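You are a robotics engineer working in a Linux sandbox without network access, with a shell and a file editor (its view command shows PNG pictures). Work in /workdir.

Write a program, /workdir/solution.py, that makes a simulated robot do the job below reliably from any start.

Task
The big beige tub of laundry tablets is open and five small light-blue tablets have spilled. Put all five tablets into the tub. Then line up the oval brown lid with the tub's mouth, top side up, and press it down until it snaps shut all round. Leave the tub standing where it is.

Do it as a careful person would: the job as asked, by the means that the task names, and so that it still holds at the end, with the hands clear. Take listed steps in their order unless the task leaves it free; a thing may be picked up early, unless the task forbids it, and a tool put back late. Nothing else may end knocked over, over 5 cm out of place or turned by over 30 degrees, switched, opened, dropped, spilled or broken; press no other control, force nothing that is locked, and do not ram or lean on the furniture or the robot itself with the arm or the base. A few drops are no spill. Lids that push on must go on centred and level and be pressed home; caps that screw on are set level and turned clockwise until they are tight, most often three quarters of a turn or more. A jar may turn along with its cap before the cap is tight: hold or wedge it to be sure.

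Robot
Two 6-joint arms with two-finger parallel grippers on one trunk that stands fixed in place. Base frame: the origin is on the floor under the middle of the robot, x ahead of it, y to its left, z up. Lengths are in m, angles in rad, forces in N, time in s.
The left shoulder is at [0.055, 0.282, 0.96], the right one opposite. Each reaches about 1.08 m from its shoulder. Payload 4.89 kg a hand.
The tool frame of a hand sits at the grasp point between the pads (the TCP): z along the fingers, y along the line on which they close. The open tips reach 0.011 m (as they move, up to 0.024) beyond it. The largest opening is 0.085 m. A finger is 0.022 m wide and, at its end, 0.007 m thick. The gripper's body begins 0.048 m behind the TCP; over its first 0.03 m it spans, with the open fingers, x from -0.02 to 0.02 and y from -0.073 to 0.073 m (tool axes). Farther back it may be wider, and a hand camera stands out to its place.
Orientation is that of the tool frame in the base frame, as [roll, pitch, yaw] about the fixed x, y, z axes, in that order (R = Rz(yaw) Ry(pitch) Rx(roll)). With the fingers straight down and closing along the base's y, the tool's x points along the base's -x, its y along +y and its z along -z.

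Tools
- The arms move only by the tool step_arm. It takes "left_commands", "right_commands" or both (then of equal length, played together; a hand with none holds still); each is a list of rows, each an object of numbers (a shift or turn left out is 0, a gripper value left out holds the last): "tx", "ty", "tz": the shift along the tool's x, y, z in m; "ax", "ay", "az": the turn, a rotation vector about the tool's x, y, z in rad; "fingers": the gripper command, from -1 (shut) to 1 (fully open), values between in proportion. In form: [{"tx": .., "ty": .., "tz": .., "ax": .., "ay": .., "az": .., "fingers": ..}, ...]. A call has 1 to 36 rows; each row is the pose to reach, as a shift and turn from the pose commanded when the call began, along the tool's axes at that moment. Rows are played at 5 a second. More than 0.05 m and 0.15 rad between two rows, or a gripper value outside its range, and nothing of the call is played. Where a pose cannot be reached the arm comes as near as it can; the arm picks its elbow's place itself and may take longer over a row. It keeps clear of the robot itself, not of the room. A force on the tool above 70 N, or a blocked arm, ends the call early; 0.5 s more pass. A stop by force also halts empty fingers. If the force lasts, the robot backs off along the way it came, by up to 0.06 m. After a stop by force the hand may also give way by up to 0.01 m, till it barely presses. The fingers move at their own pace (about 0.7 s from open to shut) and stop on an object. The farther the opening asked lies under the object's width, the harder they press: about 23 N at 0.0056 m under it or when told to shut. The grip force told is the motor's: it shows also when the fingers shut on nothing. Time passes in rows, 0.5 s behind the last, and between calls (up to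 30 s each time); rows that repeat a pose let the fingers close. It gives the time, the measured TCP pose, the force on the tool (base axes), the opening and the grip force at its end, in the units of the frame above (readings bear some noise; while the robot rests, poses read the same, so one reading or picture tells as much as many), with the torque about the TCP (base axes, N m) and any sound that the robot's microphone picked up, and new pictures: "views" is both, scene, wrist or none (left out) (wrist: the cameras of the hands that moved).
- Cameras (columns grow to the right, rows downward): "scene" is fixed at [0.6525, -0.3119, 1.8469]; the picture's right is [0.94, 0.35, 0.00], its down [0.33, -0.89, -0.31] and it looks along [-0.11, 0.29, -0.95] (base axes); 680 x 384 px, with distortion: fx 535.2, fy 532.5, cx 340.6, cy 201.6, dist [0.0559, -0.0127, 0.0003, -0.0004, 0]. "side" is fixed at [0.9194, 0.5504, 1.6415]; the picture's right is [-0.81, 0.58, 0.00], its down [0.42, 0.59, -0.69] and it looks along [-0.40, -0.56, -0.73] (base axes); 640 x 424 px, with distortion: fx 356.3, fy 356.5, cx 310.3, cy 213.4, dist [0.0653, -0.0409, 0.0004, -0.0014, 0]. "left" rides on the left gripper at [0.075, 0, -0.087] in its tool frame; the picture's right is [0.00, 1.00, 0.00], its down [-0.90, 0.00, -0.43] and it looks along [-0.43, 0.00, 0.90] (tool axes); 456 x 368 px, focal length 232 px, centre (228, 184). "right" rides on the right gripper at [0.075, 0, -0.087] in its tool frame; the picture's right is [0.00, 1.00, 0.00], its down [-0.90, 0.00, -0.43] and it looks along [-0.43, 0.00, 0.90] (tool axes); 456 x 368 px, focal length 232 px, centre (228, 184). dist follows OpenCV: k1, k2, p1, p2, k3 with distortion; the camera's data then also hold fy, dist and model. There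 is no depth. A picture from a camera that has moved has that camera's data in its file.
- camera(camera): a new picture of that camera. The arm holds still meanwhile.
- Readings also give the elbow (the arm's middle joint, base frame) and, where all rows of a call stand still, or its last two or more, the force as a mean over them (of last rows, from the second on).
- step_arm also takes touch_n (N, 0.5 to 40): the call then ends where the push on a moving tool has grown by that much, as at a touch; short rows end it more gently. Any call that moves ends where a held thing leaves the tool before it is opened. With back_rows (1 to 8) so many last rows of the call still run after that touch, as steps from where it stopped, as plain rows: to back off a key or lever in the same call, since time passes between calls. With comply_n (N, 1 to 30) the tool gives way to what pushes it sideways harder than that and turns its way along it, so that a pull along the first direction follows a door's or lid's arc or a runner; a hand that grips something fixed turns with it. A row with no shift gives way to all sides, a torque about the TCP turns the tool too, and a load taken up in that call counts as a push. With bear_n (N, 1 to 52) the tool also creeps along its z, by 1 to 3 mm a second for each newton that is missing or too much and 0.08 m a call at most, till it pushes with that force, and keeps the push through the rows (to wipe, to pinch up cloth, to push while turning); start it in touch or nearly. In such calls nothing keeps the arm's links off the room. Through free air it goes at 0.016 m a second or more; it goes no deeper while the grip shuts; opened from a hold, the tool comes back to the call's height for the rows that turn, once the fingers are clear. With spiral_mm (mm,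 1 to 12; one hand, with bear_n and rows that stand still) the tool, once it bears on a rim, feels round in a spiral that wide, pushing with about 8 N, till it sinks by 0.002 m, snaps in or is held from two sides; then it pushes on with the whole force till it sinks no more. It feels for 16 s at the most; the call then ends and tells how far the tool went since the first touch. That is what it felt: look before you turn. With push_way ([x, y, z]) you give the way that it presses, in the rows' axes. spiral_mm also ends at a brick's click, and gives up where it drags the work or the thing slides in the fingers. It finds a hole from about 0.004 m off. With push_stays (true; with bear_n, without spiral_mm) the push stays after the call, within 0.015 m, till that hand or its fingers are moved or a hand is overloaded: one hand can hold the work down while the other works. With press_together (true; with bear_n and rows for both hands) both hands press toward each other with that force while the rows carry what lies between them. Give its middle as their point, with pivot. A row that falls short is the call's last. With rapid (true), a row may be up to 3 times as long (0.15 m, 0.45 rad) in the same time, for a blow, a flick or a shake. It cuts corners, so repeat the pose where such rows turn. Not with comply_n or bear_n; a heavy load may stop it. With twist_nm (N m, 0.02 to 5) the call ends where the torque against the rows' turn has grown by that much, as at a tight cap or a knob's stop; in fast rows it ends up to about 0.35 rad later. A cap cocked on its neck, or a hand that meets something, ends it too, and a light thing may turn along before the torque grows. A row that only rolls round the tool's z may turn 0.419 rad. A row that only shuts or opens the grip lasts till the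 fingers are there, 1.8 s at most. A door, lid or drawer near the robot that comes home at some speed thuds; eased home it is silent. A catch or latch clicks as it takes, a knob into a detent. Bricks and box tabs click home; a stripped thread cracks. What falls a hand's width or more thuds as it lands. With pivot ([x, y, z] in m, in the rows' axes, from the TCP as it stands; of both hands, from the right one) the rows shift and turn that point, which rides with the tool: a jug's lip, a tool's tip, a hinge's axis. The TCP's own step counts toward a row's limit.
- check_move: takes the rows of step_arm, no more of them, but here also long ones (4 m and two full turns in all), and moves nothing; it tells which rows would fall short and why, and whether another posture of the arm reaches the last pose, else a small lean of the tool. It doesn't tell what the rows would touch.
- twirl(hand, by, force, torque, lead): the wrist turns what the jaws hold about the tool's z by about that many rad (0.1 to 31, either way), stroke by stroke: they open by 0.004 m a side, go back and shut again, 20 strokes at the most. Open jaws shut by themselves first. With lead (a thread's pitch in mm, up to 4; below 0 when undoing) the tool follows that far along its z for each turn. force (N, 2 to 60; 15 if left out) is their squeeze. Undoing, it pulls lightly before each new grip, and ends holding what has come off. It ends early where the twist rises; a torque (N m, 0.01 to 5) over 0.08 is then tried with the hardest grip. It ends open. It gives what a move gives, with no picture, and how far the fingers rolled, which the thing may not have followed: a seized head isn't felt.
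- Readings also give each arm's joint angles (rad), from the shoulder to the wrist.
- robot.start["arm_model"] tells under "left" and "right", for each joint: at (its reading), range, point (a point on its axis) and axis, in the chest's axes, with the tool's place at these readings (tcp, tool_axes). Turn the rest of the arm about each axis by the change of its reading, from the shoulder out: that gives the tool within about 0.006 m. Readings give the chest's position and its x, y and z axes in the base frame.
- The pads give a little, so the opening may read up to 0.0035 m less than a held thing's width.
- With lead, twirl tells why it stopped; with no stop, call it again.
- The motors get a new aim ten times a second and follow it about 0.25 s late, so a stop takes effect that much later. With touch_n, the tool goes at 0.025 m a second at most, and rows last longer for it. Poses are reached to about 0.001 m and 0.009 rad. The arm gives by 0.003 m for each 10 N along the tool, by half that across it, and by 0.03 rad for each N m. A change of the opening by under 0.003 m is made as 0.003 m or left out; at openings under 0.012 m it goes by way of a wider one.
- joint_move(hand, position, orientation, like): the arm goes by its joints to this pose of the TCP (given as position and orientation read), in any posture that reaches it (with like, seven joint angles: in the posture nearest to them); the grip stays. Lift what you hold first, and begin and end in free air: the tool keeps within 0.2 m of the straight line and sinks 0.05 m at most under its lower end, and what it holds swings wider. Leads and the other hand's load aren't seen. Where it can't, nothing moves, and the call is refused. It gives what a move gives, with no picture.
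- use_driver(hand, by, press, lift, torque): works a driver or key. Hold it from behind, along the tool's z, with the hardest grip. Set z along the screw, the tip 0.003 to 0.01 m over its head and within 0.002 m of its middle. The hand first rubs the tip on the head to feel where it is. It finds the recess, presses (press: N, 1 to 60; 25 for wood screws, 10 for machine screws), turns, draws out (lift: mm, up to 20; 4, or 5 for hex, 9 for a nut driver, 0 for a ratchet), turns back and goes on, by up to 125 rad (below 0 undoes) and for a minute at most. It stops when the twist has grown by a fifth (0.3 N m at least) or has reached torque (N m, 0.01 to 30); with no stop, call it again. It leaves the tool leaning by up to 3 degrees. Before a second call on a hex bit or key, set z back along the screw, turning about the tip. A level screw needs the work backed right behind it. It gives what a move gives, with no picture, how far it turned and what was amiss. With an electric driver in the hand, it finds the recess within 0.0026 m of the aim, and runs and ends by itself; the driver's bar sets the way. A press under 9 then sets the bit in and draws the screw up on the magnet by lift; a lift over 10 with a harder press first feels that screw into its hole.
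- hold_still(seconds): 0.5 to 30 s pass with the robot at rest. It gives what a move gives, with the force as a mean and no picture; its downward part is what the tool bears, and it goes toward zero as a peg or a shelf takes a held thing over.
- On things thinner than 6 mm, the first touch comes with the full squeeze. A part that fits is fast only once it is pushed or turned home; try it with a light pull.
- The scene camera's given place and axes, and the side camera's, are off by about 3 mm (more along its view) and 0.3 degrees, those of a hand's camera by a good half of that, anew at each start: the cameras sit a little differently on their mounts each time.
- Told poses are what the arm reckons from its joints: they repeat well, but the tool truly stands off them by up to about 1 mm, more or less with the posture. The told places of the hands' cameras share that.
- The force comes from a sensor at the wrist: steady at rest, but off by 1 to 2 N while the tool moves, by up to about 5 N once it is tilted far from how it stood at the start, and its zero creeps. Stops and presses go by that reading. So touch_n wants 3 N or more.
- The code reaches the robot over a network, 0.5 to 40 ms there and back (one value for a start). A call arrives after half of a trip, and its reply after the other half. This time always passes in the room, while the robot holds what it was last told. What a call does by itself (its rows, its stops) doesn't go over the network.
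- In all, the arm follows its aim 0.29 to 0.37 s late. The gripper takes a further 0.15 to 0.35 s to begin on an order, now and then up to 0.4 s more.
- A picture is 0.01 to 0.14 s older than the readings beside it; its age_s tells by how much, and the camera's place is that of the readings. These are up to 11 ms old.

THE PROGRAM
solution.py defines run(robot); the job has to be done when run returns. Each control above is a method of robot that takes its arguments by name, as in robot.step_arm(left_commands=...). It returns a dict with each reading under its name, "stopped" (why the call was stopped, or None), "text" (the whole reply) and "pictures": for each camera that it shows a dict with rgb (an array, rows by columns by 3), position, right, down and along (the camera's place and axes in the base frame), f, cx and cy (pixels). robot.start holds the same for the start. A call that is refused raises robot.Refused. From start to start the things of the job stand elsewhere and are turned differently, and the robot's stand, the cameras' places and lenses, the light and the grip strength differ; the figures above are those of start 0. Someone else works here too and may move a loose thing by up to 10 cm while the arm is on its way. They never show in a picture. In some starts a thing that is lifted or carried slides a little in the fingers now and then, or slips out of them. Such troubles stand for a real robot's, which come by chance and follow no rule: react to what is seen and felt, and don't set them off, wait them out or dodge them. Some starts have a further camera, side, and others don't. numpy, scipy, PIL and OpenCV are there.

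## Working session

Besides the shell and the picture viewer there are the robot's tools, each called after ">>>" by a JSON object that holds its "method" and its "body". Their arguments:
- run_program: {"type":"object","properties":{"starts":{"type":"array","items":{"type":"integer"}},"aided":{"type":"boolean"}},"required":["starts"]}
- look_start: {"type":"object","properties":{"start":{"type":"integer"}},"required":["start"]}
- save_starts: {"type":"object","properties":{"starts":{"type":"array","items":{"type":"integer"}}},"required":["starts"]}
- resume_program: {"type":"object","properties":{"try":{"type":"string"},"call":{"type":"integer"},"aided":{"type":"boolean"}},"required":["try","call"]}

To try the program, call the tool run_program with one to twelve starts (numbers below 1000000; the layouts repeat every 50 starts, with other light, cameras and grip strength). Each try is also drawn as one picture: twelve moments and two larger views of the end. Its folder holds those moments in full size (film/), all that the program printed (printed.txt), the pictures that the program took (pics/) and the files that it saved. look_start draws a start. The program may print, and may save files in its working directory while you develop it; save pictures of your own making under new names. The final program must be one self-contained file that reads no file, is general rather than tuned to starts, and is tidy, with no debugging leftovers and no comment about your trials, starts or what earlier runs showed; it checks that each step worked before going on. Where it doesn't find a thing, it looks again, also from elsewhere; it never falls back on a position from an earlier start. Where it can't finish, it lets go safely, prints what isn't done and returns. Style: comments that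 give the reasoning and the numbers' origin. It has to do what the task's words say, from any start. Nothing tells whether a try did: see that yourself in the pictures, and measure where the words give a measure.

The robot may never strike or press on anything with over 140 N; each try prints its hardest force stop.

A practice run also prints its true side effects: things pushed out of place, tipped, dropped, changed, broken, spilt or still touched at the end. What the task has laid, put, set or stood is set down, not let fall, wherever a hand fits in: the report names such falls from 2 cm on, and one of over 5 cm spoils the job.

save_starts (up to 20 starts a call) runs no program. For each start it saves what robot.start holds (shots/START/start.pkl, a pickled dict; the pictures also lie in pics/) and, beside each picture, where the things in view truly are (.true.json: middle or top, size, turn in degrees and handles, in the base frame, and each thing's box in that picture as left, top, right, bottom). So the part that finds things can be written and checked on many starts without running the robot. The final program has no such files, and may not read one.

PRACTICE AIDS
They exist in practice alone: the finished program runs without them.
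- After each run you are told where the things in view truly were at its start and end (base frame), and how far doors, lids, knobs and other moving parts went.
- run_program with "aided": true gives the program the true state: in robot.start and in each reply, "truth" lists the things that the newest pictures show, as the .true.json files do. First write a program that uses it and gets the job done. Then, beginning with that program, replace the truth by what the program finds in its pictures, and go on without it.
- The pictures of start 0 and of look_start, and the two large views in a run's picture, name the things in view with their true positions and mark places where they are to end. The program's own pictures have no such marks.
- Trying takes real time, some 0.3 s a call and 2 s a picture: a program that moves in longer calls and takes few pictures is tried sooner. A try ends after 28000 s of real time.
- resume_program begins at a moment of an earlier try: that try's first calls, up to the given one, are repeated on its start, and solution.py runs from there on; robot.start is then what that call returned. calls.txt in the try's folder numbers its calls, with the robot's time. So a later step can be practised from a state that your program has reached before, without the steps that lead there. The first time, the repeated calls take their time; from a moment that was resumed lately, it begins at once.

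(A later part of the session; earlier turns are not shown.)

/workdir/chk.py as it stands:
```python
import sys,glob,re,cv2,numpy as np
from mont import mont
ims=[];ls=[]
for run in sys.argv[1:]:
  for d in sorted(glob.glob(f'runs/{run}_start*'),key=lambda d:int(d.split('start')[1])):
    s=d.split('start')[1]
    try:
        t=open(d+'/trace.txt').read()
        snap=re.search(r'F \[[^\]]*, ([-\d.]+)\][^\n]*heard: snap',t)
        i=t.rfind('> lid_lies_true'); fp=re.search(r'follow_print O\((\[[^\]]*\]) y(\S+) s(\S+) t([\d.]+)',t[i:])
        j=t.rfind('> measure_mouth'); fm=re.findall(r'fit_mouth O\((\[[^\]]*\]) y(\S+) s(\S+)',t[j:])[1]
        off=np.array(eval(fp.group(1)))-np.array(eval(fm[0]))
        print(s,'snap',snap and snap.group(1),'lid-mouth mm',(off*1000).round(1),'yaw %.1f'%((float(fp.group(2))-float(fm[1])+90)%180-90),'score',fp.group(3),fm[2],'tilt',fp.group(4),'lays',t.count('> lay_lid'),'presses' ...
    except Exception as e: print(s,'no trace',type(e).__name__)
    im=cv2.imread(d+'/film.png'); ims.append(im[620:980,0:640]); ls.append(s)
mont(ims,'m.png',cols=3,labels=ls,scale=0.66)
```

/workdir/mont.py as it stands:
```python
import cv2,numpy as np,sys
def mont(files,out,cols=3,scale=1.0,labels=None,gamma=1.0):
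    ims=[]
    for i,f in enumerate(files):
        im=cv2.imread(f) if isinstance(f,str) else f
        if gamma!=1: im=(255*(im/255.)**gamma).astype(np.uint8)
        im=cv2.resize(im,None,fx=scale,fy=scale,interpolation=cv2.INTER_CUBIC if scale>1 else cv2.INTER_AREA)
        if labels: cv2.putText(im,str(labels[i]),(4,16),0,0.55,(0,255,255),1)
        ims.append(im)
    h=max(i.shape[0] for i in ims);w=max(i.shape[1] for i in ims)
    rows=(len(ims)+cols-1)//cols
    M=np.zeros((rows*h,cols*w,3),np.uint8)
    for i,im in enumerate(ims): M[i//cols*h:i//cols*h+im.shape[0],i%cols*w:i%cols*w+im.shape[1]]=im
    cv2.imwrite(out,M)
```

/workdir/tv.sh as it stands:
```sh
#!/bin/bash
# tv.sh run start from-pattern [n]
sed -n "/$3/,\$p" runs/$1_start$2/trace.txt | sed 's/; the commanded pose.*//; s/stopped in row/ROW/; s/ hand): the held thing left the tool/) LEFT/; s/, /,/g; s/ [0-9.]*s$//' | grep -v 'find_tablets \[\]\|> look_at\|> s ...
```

>>> {"method": "run_program", "body": {"starts": [51,72,91,92,94,95,96,97,98,99,62,81]}}

```text
start 51: the program ran to its end; ended at 232 s after 112 calls; force stops 0; side effects: none; picture: runs/027_start51/film.png
truly, at the start (base frame, m): laundry tablet middle [0.727, 0.174, 0.775], turned 3.0 degrees; laundry tablet tub middle [0.792, -0.052, 0.872], turned -125.0 degrees; laundry tablet middle [0.815, 0.146, 0.775], turned -141.0 degrees; laundry tablet middle [0.62, 0.244, 0.775], turned -125.0 degrees; laundry tablet middle [0.629, 0.03, 0.775], turned -25.0 degrees; laundry tablet middle [0.624, 0.125, 0.775], turned 89.0 degrees
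truly, at the end (base frame, m): laundry tablet middle [0.775, -0.1, 0.779], turned 59.0 degrees; laundry tablet tub middle [0.792, -0.053, 0.872], turned -125.0 degrees; laundry tablet middle [0.793, -0.053, 0.797], turned 121.0 degrees; laundry tablet middle [0.753, -0.058, 0.779], turned 165.0 degrees; laundry tablet middle [0.8, -0.049, 0.815], turned -14.0 degrees; laundry tablet middle [0.805, -0.053, 0.779], turned 128.0 degrees
truly, parts that move: top desk drawer slides from 0 (shut) to 400 (open) mm: 0 at the start, 0 to 0 on the way, 0 at the end; contact plate of the iron dock slides from 0 (shut) to 4 (open) mm: -0 at the start, -0 to -0 on the way, -0 at the end; iron dial turns from 0 (shut) to 180 (open) degrees: 180 at the start, 180 to 180 on the way, 180 at the end; iron box lid turns from 0 (shut) to 110 (open) degrees: 100 at the start, 100 to 100 on the way, 100 at the end; iron box flap turns from 0 (shut) to 150 (open) degrees: 11.9 at the start, 11.9 to 11.9 on the way, 11.9 at the end; clothes peg jaw turns from 0 (shut) to 18 (open) degrees: -0 at the start, -0 to -0 on the way, -0 at the end; wide desk drawer slides from 0 (shut) to 400 (open) mm: 0 at the start, 0 to 0 on the way, 0 at the end; clothes peg jaw turns from 0 (shut) to 18 (open) degrees: -0 at the start, -0 to -0 on the way, -0 at the end

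start 72: the program ran to its end; ended at 304 s after 151 calls; force stops 0; side effects: none; picture: runs/027_start72/film.png
truly, at the start (base frame, m): laundry tablet middle [0.683, 0.237, 0.775], turned 171.0 degrees; laundry tablet tub middle [0.795, 0.074, 0.872], turned 65.0 degrees; laundry tablet middle [0.603, 0.254, 0.775], turned 91.0 degrees; laundry tablet middle [0.643, 0.33, 0.775], turned -89.0 degrees; laundry tablet middle [0.85, 0.334, 0.775], turned 55.0 degrees; laundry tablet middle [0.623, 0.07, 0.775], turned 49.0 degrees
truly, at the end (base frame, m): laundry tablet middle [0.756, 0.04, 0.784], turned 81.0 degrees; laundry tablet tub middle [0.795, 0.074, 0.872], turned 65.0 degrees; laundry tablet middle [0.781, 0.015, 0.784], turned 169.0 degrees; laundry tablet middle [0.816, 0.082, 0.779], turned 142.0 degrees; laundry tablet middle [0.782, 0.074, 0.784], turned -24.0 degrees; laundry tablet middle [0.785, 0.036, 0.784], turned -22.0 degrees
truly, parts that move: top desk drawer slides from 0 (shut) to 400 (open) mm: 0 at the start, 0 to 0 on the way, 0 at the end; contact plate of the iron dock slides from 0 (shut) to 4 (open) mm: -0 at the start, -0 to -0 on the way, -0 at the end; iron dial turns from 0 (shut) to 180 (open) degrees: 180 at the start, 180 to 180 on the way, 180 at the end; iron box lid turns from 0 (shut) to 110 (open) degrees: 100 at the start, 100 to 100 on the way, 100 at the end; iron box flap turns from 0 (shut) to 150 (open) degrees: 11.9 at the start, 11.9 to 11.9 on the way, 11.9 at the end; wide desk drawer slides from 0 (shut) to 400 (open) mm: 0 at the start, 0 to 0 on the way, 0 at the end; clothes peg jaw turns from 0 (shut) to 18 (open) degrees: -0 at the start, -0 to -0 on the way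, -0 at the end; clothes peg jaw turns from 0 (shut) to 18 (open) degrees: -0 at the start, -0 to -0 on the way, -0 at the end
Trying again: the tablet slipped out of the fingers.
Trying again: the tablet slipped out of the fingers.
Trying again: the fingers missed a tablet.

start 91: the program ran to its end; ended at 286 s after 140 calls; force stops 0; side effects: none; picture: runs/027_start91/film.png
truly, at the start (base frame, m): laundry tablet middle [0.569, 0.327, 0.775], turned 127.0 degrees; laundry tablet tub middle [0.657, 0.031, 0.872], turned -103.0 degrees; laundry tablet middle [0.635, 0.279, 0.775], turned -160.0 degrees; laundry tablet middle [0.82, 0.311, 0.775], turned 141.0 degrees; laundry tablet middle [0.781, 0.208, 0.775], turned -141.0 degrees; laundry tablet middle [0.562, 0.262, 0.775], turned -102.0 degrees
truly, at the end (base frame, m): laundry tablet middle [0.657, 0.085, 0.779], turned -81.0 degrees; laundry tablet tub middle [0.657, 0.031, 0.872], turned -103.0 degrees; laundry tablet middle [0.659, -0.024, 0.784], turned 111.0 degrees; laundry tablet middle [0.659, 0.012, 0.779], turned 178.0 degrees; laundry tablet middle [0.662, 0.045, 0.779], turned 9.0 degrees; laundry tablet middle [0.623, 0.038, 0.789], turned -99.0 degrees
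truly, parts that move: contact plate of the iron dock slides from 0 (shut) to 4 (open) mm: -0 at the start, -0 to -0 on the way, -0 at the end; iron dial turns from 0 (shut) to 180 (open) degrees: 180 at the start, 180 to 180 on the way, 180 at the end; top desk drawer slides from 0 (shut) to 400 (open) mm: 0 at the start, 0 to 0 on the way, 0 at the end; iron box lid turns from 0 (shut) to 110 (open) degrees: 100 at the start, 100 to 100 on the way, 100 at the end; iron box flap turns from 0 (shut) to 150 (open) degrees: 11.9 at the start, 11.9 to 11.9 on the way, 11.9 at the end; clothes peg jaw turns from 0 (shut) to 18 (open) degrees: -0 at the start, -0 to -0 on the way, -0 at the end; wide desk drawer slides from 0 (shut) to 400 (open) mm: 0 at the start, 0 to 0 on the way, 0 at the end; clothes peg jaw turns from 0 (shut) to 18 (open) degrees: -0 at the start, -0 to -0 on the way, -0 at the end
Trying again: the tablet slipped out of the fingers.
Trying again: the tablet slipped out of the fingers.

start 92: the program ran to its end; ended at 229 s after 109 calls; force stops 0; side effects: none; picture: runs/027_start92/film.png
truly, at the start (base frame, m): laundry tablet middle [0.8, 0.098, 0.775], turned -58.0 degrees; laundry tablet tub middle [0.756, -0.071, 0.872], turned 75.0 degrees; laundry tablet middle [0.847, 0.215, 0.775], turned 6.0 degrees; laundry tablet middle [0.76, 0.222, 0.775], turned 39.0 degrees; laundry tablet middle [0.704, 0.16, 0.775], turned 85.0 degrees; laundry tablet middle [0.596, 0.124, 0.775], turned 168.0 degrees
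truly, at the end (base frame, m): laundry tablet middle [0.718, -0.056, 0.789], turned -124.0 degrees; laundry tablet tub middle [0.757, -0.072, 0.872], turned 75.0 degrees; laundry tablet middle [0.76, -0.073, 0.779], turned -13.0 degrees; laundry tablet middle [0.77, -0.113, 0.779], turned 2.0 degrees; laundry tablet middle [0.785, -0.045, 0.784], turned 113.0 degrees; laundry tablet middle [0.76, -0.072, 0.797], turned 165.0 degrees
truly, parts that move: contact plate of the iron dock slides from 0 (shut) to 4 (open) mm: -0 at the start, -0 to -0 on the way, -0 at the end; iron dial turns from 0 (shut) to 180 (open) degrees: 180 at the start, 180 to 180 on the way, 180 at the end; top desk drawer slides from 0 (shut) to 400 (open) mm: 0 at the start, 0 to 0 on the way, 0 at the end; iron box lid turns from 0 (shut) to 110 (open) degrees: 100 at the start, 100 to 100 on the way, 100 at the end; iron box flap turns from 0 (shut) to 150 (open) degrees: 11.9 at the start, 11.9 to 11.9 on the way, 11.9 at the end; clothes peg jaw turns from 0 (shut) to 18 (open) degrees: -0 at the start, -0 to -0 on the way, -0 at the end; clothes peg jaw turns from 0 (shut) to 18 (open) degrees: -0 at the start, -0 to -0 on the way, -0 at the end; wide desk drawer slides from 0 (shut) to 400 (open) mm: 0 at the start, 0 to 0 on the way, 0 at the end

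start 94: the program ran to its end; ended at 243 s after 124 calls; force stops 0; side effects: none; picture: runs/027_start94/film.png
truly, at the start (base frame, m): laundry tablet middle [0.717, 0.311, 0.775], turned 166.0 degrees; laundry tablet tub middle [0.696, 0.021, 0.872], turned -131.0 degrees; laundry tablet middle [0.783, 0.256, 0.775], turned 153.0 degrees; laundry tablet middle [0.772, 0.2, 0.775], turned 3.0 degrees; laundry tablet middle [0.861, 0.171, 0.775], turned -63.0 degrees; laundry tablet middle [0.617, 0.254, 0.775], turned -178.0 degrees
truly, at the end (base frame, m): laundry tablet middle [0.711, 0.043, 0.779], turned 128.0 degrees; laundry tablet tub middle [0.696, 0.018, 0.872], turned -131.0 degrees; laundry tablet middle [0.695, 0.016, 0.784], turned -53.0 degrees; laundry tablet middle [0.675, 0.055, 0.789], turned -46.0 degrees; laundry tablet middle [0.673, -0.006, 0.779], turned -34.0 degrees; laundry tablet middle [0.648, -0.023, 0.784], turned 128.0 degrees
truly, parts that move: top desk drawer slides from 0 (shut) to 400 (open) mm: 0 at the start, 0 to 0 on the way, 0 at the end; contact plate of the iron dock slides from 0 (shut) to 4 (open) mm: -0 at the start, -0 to -0 on the way, -0 at the end; iron dial turns from 0 (shut) to 180 (open) degrees: 180 at the start, 180 to 180 on the way, 180 at the end; iron box flap turns from 0 (shut) to 150 (open) degrees: 11.9 at the start, 11.9 to 11.9 on the way, 11.9 at the end; iron box lid turns from 0 (shut) to 110 (open) degrees: 100 at the start, 100 to 100 on the way, 100 at the end; clothes peg jaw turns from 0 (shut) to 18 (open) degrees: -0 at the start, -0 to -0 on the way, -0 at the end; clothes peg jaw turns from 0 (shut) to 18 (open) degrees: -0 at the start, -0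 to -0 on the way, -0 at the end; wide desk drawer slides from 0 (shut) to 400 (open) mm: 0 at the start, 0 to 0 on the way, 0 at the end
Trying again: the fingers missed a tablet.

start 95: the program ran to its end; ended at 236 s after 110 calls; force stops 0; side effects: none; picture: runs/027_start95/film.png
truly, at the start (base frame, m): laundry tablet middle [0.773, 0.291, 0.775], turned 96.0 degrees; laundry tablet tub middle [0.711, 0.039, 0.872], turned -78.0 degrees; laundry tablet middle [0.704, 0.345, 0.775], turned 90.0 degrees; laundry tablet middle [0.536, 0.209, 0.775], turned 132.0 degrees; laundry tablet middle [0.547, 0.095, 0.775], turned -84.0 degrees; laundry tablet middle [0.579, 0.333, 0.775], turned -142.0 degrees
truly, at the end (base frame, m): laundry tablet middle [0.701, 0.009, 0.779], turned 10.0 degrees; laundry tablet tub middle [0.711, 0.039, 0.872], turned -78.0 degrees; laundry tablet middle [0.711, 0.041, 0.779], turned 7.0 degrees; laundry tablet middle [0.671, 0.047, 0.787], turned -175.0 degrees; laundry tablet middle [0.746, 0.035, 0.779], turned 96.0 degrees; laundry tablet middle [0.703, 0.08, 0.779], turned -161.0 degrees
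truly, parts that move: top desk drawer slides from 0 (shut) to 400 (open) mm: 0 at the start, 0 to 0 on the way, 0 at the end; contact plate of the iron dock slides from 0 (shut) to 4 (open) mm: -0 at the start, -0 to -0 on the way, -0 at the end; iron dial turns from 0 (shut) to 180 (open) degrees: 180 at the start, 180 to 180 on the way, 180 at the end; iron box lid turns from 0 (shut) to 110 (open) degrees: 100 at the start, 100 to 100 on the way, 100 at the end; iron box flap turns from 0 (shut) to 150 (open) degrees: 11.9 at the start, 11.9 to 11.9 on the way, 11.9 at the end; clothes peg jaw turns from 0 (shut) to 18 (open) degrees: -0 at the start, -0 to -0 on the way, -0 at the end; clothes peg jaw turns from 0 (shut) to 18 (open) degrees: -0 at the start, -0 to -0 on the way, -0 at the end; wide desk drawer slides from 0 (shut) to 400 (open) mm: 0 at the start, 0 to 0 on the way, 0 at the end

start 96: the program ran to its end; ended at 238 s after 111 calls; force stops 0; side effects: none; picture: runs/027_start96/film.png
truly, at the start (base frame, m): laundry tablet middle [0.883, 0.235, 0.775], turned 87.0 degrees; laundry tablet tub middle [0.767, -0.132, 0.872], turned -178.0 degrees; laundry tablet middle [0.804, 0.048, 0.775], turned -112.0 degrees; laundry tablet middle [0.668, 0.116, 0.775], turned -1.0 degrees; laundry tablet middle [0.591, 0.01, 0.775], turned 53.0 degrees; laundry tablet middle [0.625, 0.223, 0.775], turned -169.0 degrees
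truly, at the end (base frame, m): laundry tablet middle [0.779, -0.141, 0.779], turned 96.0 degrees; laundry tablet tub middle [0.766, -0.133, 0.872], turned -178.0 degrees; laundry tablet middle [0.713, -0.16, 0.784], turned -41.0 degrees; laundry tablet middle [0.78, -0.135, 0.815], turned -83.0 degrees; laundry tablet middle [0.81, -0.113, 0.779], turned 77.0 degrees; laundry tablet middle [0.78, -0.142, 0.797], turned -88.0 degrees
truly, parts that move: contact plate of the iron dock slides from 0 (shut) to 4 (open) mm: -0 at the start, -0 to -0 on the way, -0 at the end; iron dial turns from 0 (shut) to 180 (open) degrees: 180 at the start, 180 to 180 on the way, 180 at the end; top desk drawer slides from 0 (shut) to 400 (open) mm: 0 at the start, 0 to 0 on the way, 0 at the end; iron box flap turns from 0 (shut) to 150 (open) degrees: 11.9 at the start, 11.9 to 11.9 on the way, 11.9 at the end; iron box lid turns from 0 (shut) to 110 (open) degrees: 100 at the start, 100 to 100 on the way, 100 at the end; clothes peg jaw turns from 0 (shut) to 18 (open) degrees: -0 at the start, -0 to -0 on the way, -0 at the end; clothes peg jaw turns from 0 (shut) to 18 (open) degrees: -0 at the start, -0 to -0 on the way, -0 at the end; wide desk drawer slides from 0 (shut) to 400 (open) mm: 0 at the start, 0 to 0 on the way, 0 at the end

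start 97: the program ran to its end; ended at 260 s after 124 calls; force stops 0; side effects: none; picture: runs/027_start97/film.png
truly, at the start (base frame, m): laundry tablet middle [0.74, 0.223, 0.775], turned 129.0 degrees; laundry tablet tub middle [0.619, -0.033, 0.872], turned -165.0 degrees; laundry tablet middle [0.83, 0.255, 0.775], turned 34.0 degrees; laundry tablet middle [0.618, 0.291, 0.775], turned 136.0 degrees; laundry tablet middle [0.813, 0.111, 0.775], turned -127.0 degrees; laundry tablet middle [0.726, 0.15, 0.775], turned 43.0 degrees
truly, at the end (base frame, m): laundry tablet middle [0.606, 0.002, 0.797], turned 59.0 degrees; laundry tablet tub middle [0.62, -0.035, 0.872], turned -165.0 degrees; laundry tablet middle [0.613, -0.012, 0.779], turned 100.0 degrees; laundry tablet middle [0.632, -0.062, 0.779], turned 111.0 degrees; laundry tablet middle [0.643, -0.079, 0.797], turned -162.0 degrees; laundry tablet middle [0.612, -0.051, 0.797], turned 92.0 degrees
truly, parts that move: contact plate of the iron dock slides from 0 (shut) to 4 (open) mm: -0 at the start, -0 to -0 on the way, -0 at the end; iron dial turns from 0 (shut) to 180 (open) degrees: 180 at the start, 180 to 180 on the way, 180 at the end; top desk drawer slides from 0 (shut) to 400 (open) mm: 0 at the start, 0 to 0 on the way, 0 at the end; iron box lid turns from 0 (shut) to 110 (open) degrees: 100 at the start, 100 to 100 on the way, 100 at the end; clothes peg jaw turns from 0 (shut) to 18 (open) degrees: -0 at the start, -0 to -0 on the way, -0 at the end; iron box flap turns from 0 (shut) to 150 (open) degrees: 11.9 at the start, 11.9 to 11.9 on the way, 11.9 at the end; clothes peg jaw turns from 0 (shut) to 18 (open) degrees: -0 at the start, -0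 to -0 on the way, -0 at the end; wide desk drawer slides from 0 (shut) to 400 (open) mm: 0 at the start, 0 to 0 on the way, 0 at the end
Trying again: the fingers missed a tablet.

start 98: the program ran to its end; ended at 236 s after 112 calls; force stops 0; side effects: none; picture: runs/027_start98/film.png
truly, at the start (base frame, m): laundry tablet middle [0.926, -0.044, 0.775], turned 144.0 degrees; laundry tablet tub middle [0.707, -0.03, 0.872], turned 164.0 degrees; laundry tablet middle [0.733, 0.285, 0.775], turned -153.0 degrees; laundry tablet middle [0.739, 0.207, 0.775], turned -109.0 degrees; laundry tablet middle [0.793, 0.279, 0.775], turned -163.0 degrees; laundry tablet middle [0.866, 0.236, 0.775], turned -147.0 degrees
truly, at the end (base frame, m): laundry tablet middle [0.722, 0.004, 0.789], turned 163.0 degrees; laundry tablet tub middle [0.707, -0.03, 0.872], turned 164.0 degrees; laundry tablet middle [0.676, 0.004, 0.779], turned 150.0 degrees; laundry tablet middle [0.729, -0.068, 0.779], turned -172.0 degrees; laundry tablet middle [0.719, -0.036, 0.779], turned -151.0 degrees; laundry tablet middle [0.772, -0.057, 0.785], turned -109.0 degrees
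truly, parts that move: top desk drawer slides from 0 (shut) to 400 (open) mm: 0 at the start, 0 to 0 on the way, 0 at the end; contact plate of the iron dock slides from 0 (shut) to 4 (open) mm: -0 at the start, -0 to -0 on the way, -0 at the end; iron dial turns from 0 (shut) to 180 (open) degrees: 180 at the start, 180 to 180 on the way, 180 at the end; clothes peg jaw turns from 0 (shut) to 18 (open) degrees: -0 at the start, -0 to -0 on the way, -0 at the end; clothes peg jaw turns from 0 (shut) to 18 (open) degrees: -0 at the start, -0 to -0 on the way, -0 at the end; wide desk drawer slides from 0 (shut) to 400 (open) mm: 0 at the start, 0 to 0 on the way, 0 at the end; clothes peg jaw turns from 0 (shut) to 18 (open) degrees: -0 at the start, -0 to -0 on the way, -0 at the end; iron box lid turns from 0 (shut) to 110 (open) degrees: 100 at the start, 100 to 100 on the way, 100 at the end

start 99: the program ran to its end; ended at 230 s after 106 calls; force stops 0; side effects: none; picture: runs/027_start99/film.png
truly, at the start (base frame, m): laundry tablet middle [0.936, 0.25, 0.775], turned -164.0 degrees; laundry tablet tub middle [0.76, 0.009, 0.872], turned -26.0 degrees; laundry tablet middle [0.905, 0.172, 0.775], turned -93.0 degrees; laundry tablet middle [0.746, 0.293, 0.775], turned -27.0 degrees; laundry tablet middle [0.638, 0.169, 0.775], turned 99.0 degrees; laundry tablet middle [0.81, 0.237, 0.775], turned 62.0 degrees
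truly, at the end (base frame, m): laundry tablet middle [0.764, 0.011, 0.779], turned -114.0 degrees; laundry tablet tub middle [0.76, 0.009, 0.872], turned -26.0 degrees; laundry tablet middle [0.787, -0.018, 0.786], turned -127.0 degrees; laundry tablet middle [0.765, 0.008, 0.797], turned -126.0 degrees; laundry tablet middle [0.713, 0.024, 0.779], turned 106.0 degrees; laundry tablet middle [0.819, -0.017, 0.784], turned 69.0 degrees
truly, parts that move: contact plate of the iron dock slides from 0 (shut) to 4 (open) mm: -0 at the start, -0 to -0 on the way, -0 at the end; iron dial turns from 0 (shut) to 180 (open) degrees: 180 at the start, 180 to 180 on the way, 180 at the end; top desk drawer slides from 0 (shut) to 400 (open) mm: 0 at the start, 0 to 0 on the way, 0 at the end; iron box lid turns from 0 (shut) to 110 (open) degrees: 100 at the start, 100 to 100 on the way, 100 at the end; iron box flap turns from 0 (shut) to 150 (open) degrees: 11.9 at the start, 11.9 to 11.9 on the way, 11.9 at the end; wide desk drawer slides from 0 (shut) to 400 (open) mm: 0 at the start, 0 to 0 on the way, 0 at the end; clothes peg jaw turns from 0 (shut) to 18 (open) degrees: -0 at the start, -0 to -0 on the way, -0 at the end; clothes peg jaw turns from 0 (shut) to 18 (open) degrees: -0 at the start, -0 to -0 on the way, -0 at the end

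start 62: the program ran to its end; ended at 274 s after 128 calls; force stops 0; side effects: none; picture: runs/027_start62/film.png
truly, at the start (base frame, m): laundry tablet middle [0.701, 0.232, 0.775], turned -126.0 degrees; laundry tablet tub middle [0.735, 0.041, 0.872], turned 25.0 degrees; laundry tablet middle [0.655, 0.296, 0.775], turned 10.0 degrees; laundry tablet middle [0.878, 0.25, 0.775], turned 165.0 degrees; laundry tablet middle [0.774, 0.254, 0.775], turned -145.0 degrees; laundry tablet middle [0.917, 0.097, 0.775], turned 31.0 degrees
truly, at the end (base frame, m): laundry tablet middle [0.705, 0.062, 0.779], turned -58.0 degrees; laundry tablet tub middle [0.735, 0.041, 0.872], turned 25.0 degrees; laundry tablet middle [0.735, 0.031, 0.779], turned -77.0 degrees; laundry tablet middle [0.762, 0.085, 0.784], turned 175.0 degrees; laundry tablet middle [0.753, 0.003, 0.79], turned -65.0 degrees; laundry tablet middle [0.727, 0.071, 0.784], turned -59.0 degrees
truly, parts that move: top desk drawer slides from 0 (shut) to 400 (open) mm: 0 at the start, 0 to 0 on the way, 0 at the end; contact plate of the iron dock slides from 0 (shut) to 4 (open) mm: -0 at the start, -0 to -0 on the way, -0 at the end; iron dial turns from 0 (shut) to 180 (open) degrees: 180 at the start, 180 to 180 on the way, 180 at the end; wide desk drawer slides from 0 (shut) to 400 (open) mm: 0 at the start, 0 to 0 on the way, 0 at the end; iron box flap turns from 0 (shut) to 150 (open) degrees: 11.9 at the start, 11.9 to 11.9 on the way, 11.9 at the end; clothes peg jaw turns from 0 (shut) to 18 (open) degrees: -0 at the start, -0 to -0 on the way, -0 at the end; iron box lid turns from 0 (shut) to 110 (open) degrees: 100 at the start, 100 to 100 on the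 way, 100 at the end; clothes peg jaw turns from 0 (shut) to 18 (open) degrees: -0 at the start, -0 to -0 on the way, -0 at the end

start 81: the program ran to its end; ended at 236 s after 113 calls; force stops 0; side effects: none; picture: runs/027_start81/film.png
truly, at the start (base frame, m): laundry tablet middle [0.874, 0.045, 0.775], turned 128.0 degrees; laundry tablet tub middle [0.75, 0.028, 0.872], turned -87.0 degrees; laundry tablet middle [0.635, 0.172, 0.775], turned -44.0 degrees; laundry tablet middle [0.771, 0.204, 0.775], turned 82.0 degrees; laundry tablet middle [0.6, 0.278, 0.775], turned 171.0 degrees; laundry tablet middle [0.681, 0.237, 0.775], turned 55.0 degrees
truly, at the end (base frame, m): laundry tablet middle [0.791, 0.03, 0.786], turned 95.0 degrees; laundry tablet tub middle [0.75, 0.028, 0.872], turned -86.0 degrees; laundry tablet middle [0.726, 0.077, 0.779], turned 57.0 degrees; laundry tablet middle [0.72, 0.01, 0.779], turned 17.0 degrees; laundry tablet middle [0.756, 0.03, 0.779], turned -175.0 degrees; laundry tablet middle [0.754, -0.009, 0.784], turned 9.0 degrees
truly, parts that move: top desk drawer slides from 0 (shut) to 400 (open) mm: 0 at the start, 0 to 0 on the way, 0 at the end; iron dial turns from 0 (shut) to 180 (open) degrees: 180 at the start, 180 to 180 on the way, 180 at the end; iron box lid turns from 0 (shut) to 110 (open) degrees: 100 at the start, 100 to 100 on the way, 100 at the end; iron box flap turns from 0 (shut) to 150 (open) degrees: 11.9 at the start, 11.9 to 11.9 on the way, 11.9 at the end; clothes peg jaw turns from 0 (shut) to 18 (open) degrees: -0 at the start, -0 to -0 on the way, -0 at the end; clothes peg jaw turns from 0 (shut) to 18 (open) degrees: -0 at the start, -0 to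 -0 on the way, -0 at the end; wide desk drawer slides from 0 (shut) to 400 (open) mm: 0 at the start, 0 to 0 on the way, 0 at the end; contact plate of the iron dock slides from 0 (shut) to 4 (open) mm: -0 at the start, -0 to -0 on the way, -0 at the end
```

```bash
cd /workdir && python chk.py 027; grep -E 'fit_mouth|follow_print|recover' runs/027_start94/trace.txt | cut -c1-120;  ./tv.sh 027 94 '> press_lid' 44 170 | grep -v has_snapped
```

```text
51 snap 28.2 lid-mouth mm [0.3 0.1 1.2] yaw 0.7 score 1.00 0.98 tilt 0.2 lays 1 presses 3 recover 0 search 0
62 snap 29.8 lid-mouth mm [0.4 0.4 1.1] yaw 0.1 score 0.99 0.84 tilt 0.5 lays 2 presses 3 recover 0 search 0
72 snap 22.4 lid-mouth mm [0.4 1.  0. ] yaw -0.1 score 1.00 0.94 tilt 0.5 lays 1 presses 3 recover 3 search 0
81 snap 22.2 lid-mouth mm [0.3 0.7 1. ] yaw -0.3 score 1.00 0.99 tilt 0.1 lays 1 presses 3 recover 0 search 0
91 snap 29.8 lid-mouth mm [0.3 0.4 1.3] yaw 0.0 score 1.00 0.95 tilt 0.2 lays 1 presses 3 recover 2 search 1
92 snap 24.3 lid-mouth mm [0.8 0.3 0.8] yaw 0.4 score 0.99 0.96 tilt 0.0 lays 1 presses 3 recover 0 search 0
94 snap 29.9 lid-mouth mm [ 1.1 -0.9  0.5] yaw 0.6 score 0.99 0.96 tilt 0.6 lays 1 presses 3 recover 1 search 0
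95 snap 22.6 lid-mouth mm [-0.2  1.   1.1] yaw -0.4 score 1.00 1.00 tilt 0.0 lays 1 presses 3 recover 0 search 0
96 snap 22.1 lid-mouth mm [-1.1  0.1  0.4] yaw 0.1 score 0.99 0.86 tilt 0.2 lays 1 presses 3 recover 0 search 0
97 snap 17.6 lid-mouth mm [0.5 0.3 0. ] yaw -0.8 score 0.99 0.85 tilt 0.3 lays 1 presses 3 recover 1 search 0
98 snap 22.8 lid-mouth mm [-0.2  0.2  0.3] yaw 0.0 score 1.00 0.75 tilt 0.5 lays 1 presses 3 recover 0 search 0
99 snap 14.9 lid-mouth mm [0.5 0.3 0.1] yaw 0.2 score 1.00 0.81 tilt 0.0 lays 1 presses 3 recover 0 search 0
    fit_mouth O([0.6954, 0.0256, 0.978] y49.4 s1.00 t0.0) 0.0s
    fit_mouth O([0.6954, 0.0256, 0.978] y49.4 s1.00 t0.0) 0.0s
    fit_mouth O([0.6963, 0.0201, 0.9779] y49.7 s0.76 t0.0) 0.0s
    fit_mouth O([0.6963, 0.0202, 0.9779] y49.5 s0.76 t0.0) 0.0s
    fit_mouth O([0.6956, 0.0193, 0.9778] y49.3 s0.72 t0.0) 0.0s
    fit_mouth O([0.6955, 0.0194, 0.9777] y49.6 s0.75 t0.0) 0.0s
> recover the fingers missed a tablet
    fit_mouth O([0.6949, 0.025, 0.978] y49.0 s1.00 t0.0) 0.0s
    fit_mouth O([0.6948, 0.025, 0.978] y49.0 s1.00 t0.0) 0.0s
    fit_mouth O([0.6955, 0.0191, 0.9777] y49.4 s0.79 t0.0) 0.0s
    fit_mouth O([0.6947, 0.0251, 0.978] y49.1 s1.00 t0.0) 0.0s
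    fit_mouth O([0.6947, 0.0251, 0.978] y49.0 s1.00 t0.0) 0.0s
    fit_mouth O([0.6933, 0.0203, 0.9782] y49.3 s0.76 t0.0) 0.0s
    fit_mouth O([0.6933, 0.0201, 0.9793] y48.9 s0.96 t0.0) 0.0s
    follow_print O([0.6905, 0.0205, 1.0011] y49.1 s0.95 t1.4) 0.2s
    follow_print O([0.6928, 0.0196, 0.987] y49.2 s0.95 t0.6) 0.2s
    follow_print O([0.6944, 0.0192, 0.9798] y49.5 s0.99 t0.6) 0.3s
> press_lid
  #99 t207 r n2 [0.7138,0.0445,1.0565] [48.9,-0.2,0.0] F [0.2,-0.5,-0.1] w 0.0 33.2 
  #100 t208 r n4 [0.6932,0.0197,1.036] [48.8,-0.2,0.0] F [-0.1,-0.2,0.1] w 0.0 33.2 
  #101 t210 r n4 [0.6937,0.0194,1.0236] [48.9,-0.1,0.1] F [0.1,-0.8,3.1] w 0.0 32.0 
  #102 t211 r n2 [0.6938,0.0194,1.0235] [48.9,-0.1,0.1] F [-0.8,-0.7,9.5] w 0.0 32.1 
  #103 t212 r n2 [0.6939,0.0196,1.0234] [48.9,0.1,0.0] F [-0.8,-1.0,16.8] w 0.0 31.6 
  #104 t213 r n2 [0.6942,0.0197,1.0233] [48.9,0.2,0.1] F [-1.2,-1.0,24.0] w 0.0 31.7 
  #105 t214 r n2 [0.6939,0.0197,1.022] [48.9,0.4,0.2] F [0.2,-0.1,29.9] w 0.0 32.5  heard: snap
  #106 t216 r n11 [0.694,0.0196,1.0508] [48.9,-0.2,0.0] F [0.6,-0.3,-0.1] w 0.0 33.1 
> press_lid
  #107 t218 r n2 [0.694,0.0196,1.0508] [48.9,-0.2,0.0] F [0.7,-0.2,-0.2] w 0.0 33.2 
  #108 t219 r n4 [0.7172,0.0472,1.0361] [48.9,0.2,-0.3] F [0.4,-1.0,0.4] w 0.0 33.2 
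  #109 t220 r n4 [0.7169,0.0474,1.0223] [48.9,0.2,-0.2] F [-0.3,0.0,1.6] w 0.0 33.3 
  #110 t221 r n2 [0.7169,0.0474,1.0222] [48.9,0.2,-0.2] F [-0.5,0.0,8.4] w 0.0 31.6 
  #111 t222 r n2 [0.7169,0.0475,1.0221] [48.9,0.4,-0.2] F [-0.5,-0.2,15.7] w 0.0 31.4 
  #112 t223 r n2 [0.7169,0.0475,1.0221] [48.9,0.5,-0.2] F [-0.5,0.1,23.2] w 0.0 31.7 
  #113 t224 r n2 [0.7169,0.0476,1.022] [48.9,0.6,-0.1] F [-0.5,-0.2,30.2] w 0.0 31.9 
  #114 t227 r n11 [0.717,0.0472,1.0506] [48.9,0.1,-0.3] F [0.7,0.0,-0.4] w 0.0 33.8 
> press_lid
  #115 t228 r n2 [0.7171,0.0473,1.0506] [48.9,0.1,-0.3] F [0.6,0.0,-0.7] w 0.0 33.0 
  #116 t230 r n6 [0.6694,-0.0065,1.0371] [48.9,0.2,-0.2] F [0.5,-0.4,-0.2] w 0.0 32.2 
  #117 t231 r n4 [0.6695,-0.0063,1.0223] [48.9,0.1,-0.2] F [-0.1,-0.6,0.7] w 0.0 33.0 
  #118 t232 r n2 [0.6695,-0.0063,1.0222] [48.9,0.3,-0.1] F [-1.1,-1.1,8.0] w 0.0 31.6 
  #119 t233 r n2 [0.6696,-0.0064,1.0222] [48.9,0.1,0.2] F [-1.5,-1.7,15.8] w 0.0 31.8 
  #120 t234 r n2 [0.6696,-0.0064,1.0221] [48.9,0.2,0.1] F [-2.2,-2.3,23.0] w 0.0 31.7 
  #121 t235 r n2 [0.6696,-0.0063,1.0221] [48.9,0.3,0.1] F [-3.1,-2.8,30.9] w 0.0 32.2 
  #122 t238 r n11 [0.6694,-0.0064,1.0516] [48.9,-0.1,0.1] F [0.7,-0.1,-0.5] w 0.0 32.6 
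  #123 t241 r n14 [0.3975,-0.3584,1.2187] [-0.5,0.3,0.0] F [0.9,-0.2,-0.1] w 0.0 32.7 
  #124 t243 r n2 [0.3977,-0.3584,1.2187] [-0.4,0.3,-0.1] F [1.0,-0.2,-0.3] w 0.0851 0.0 
end
```

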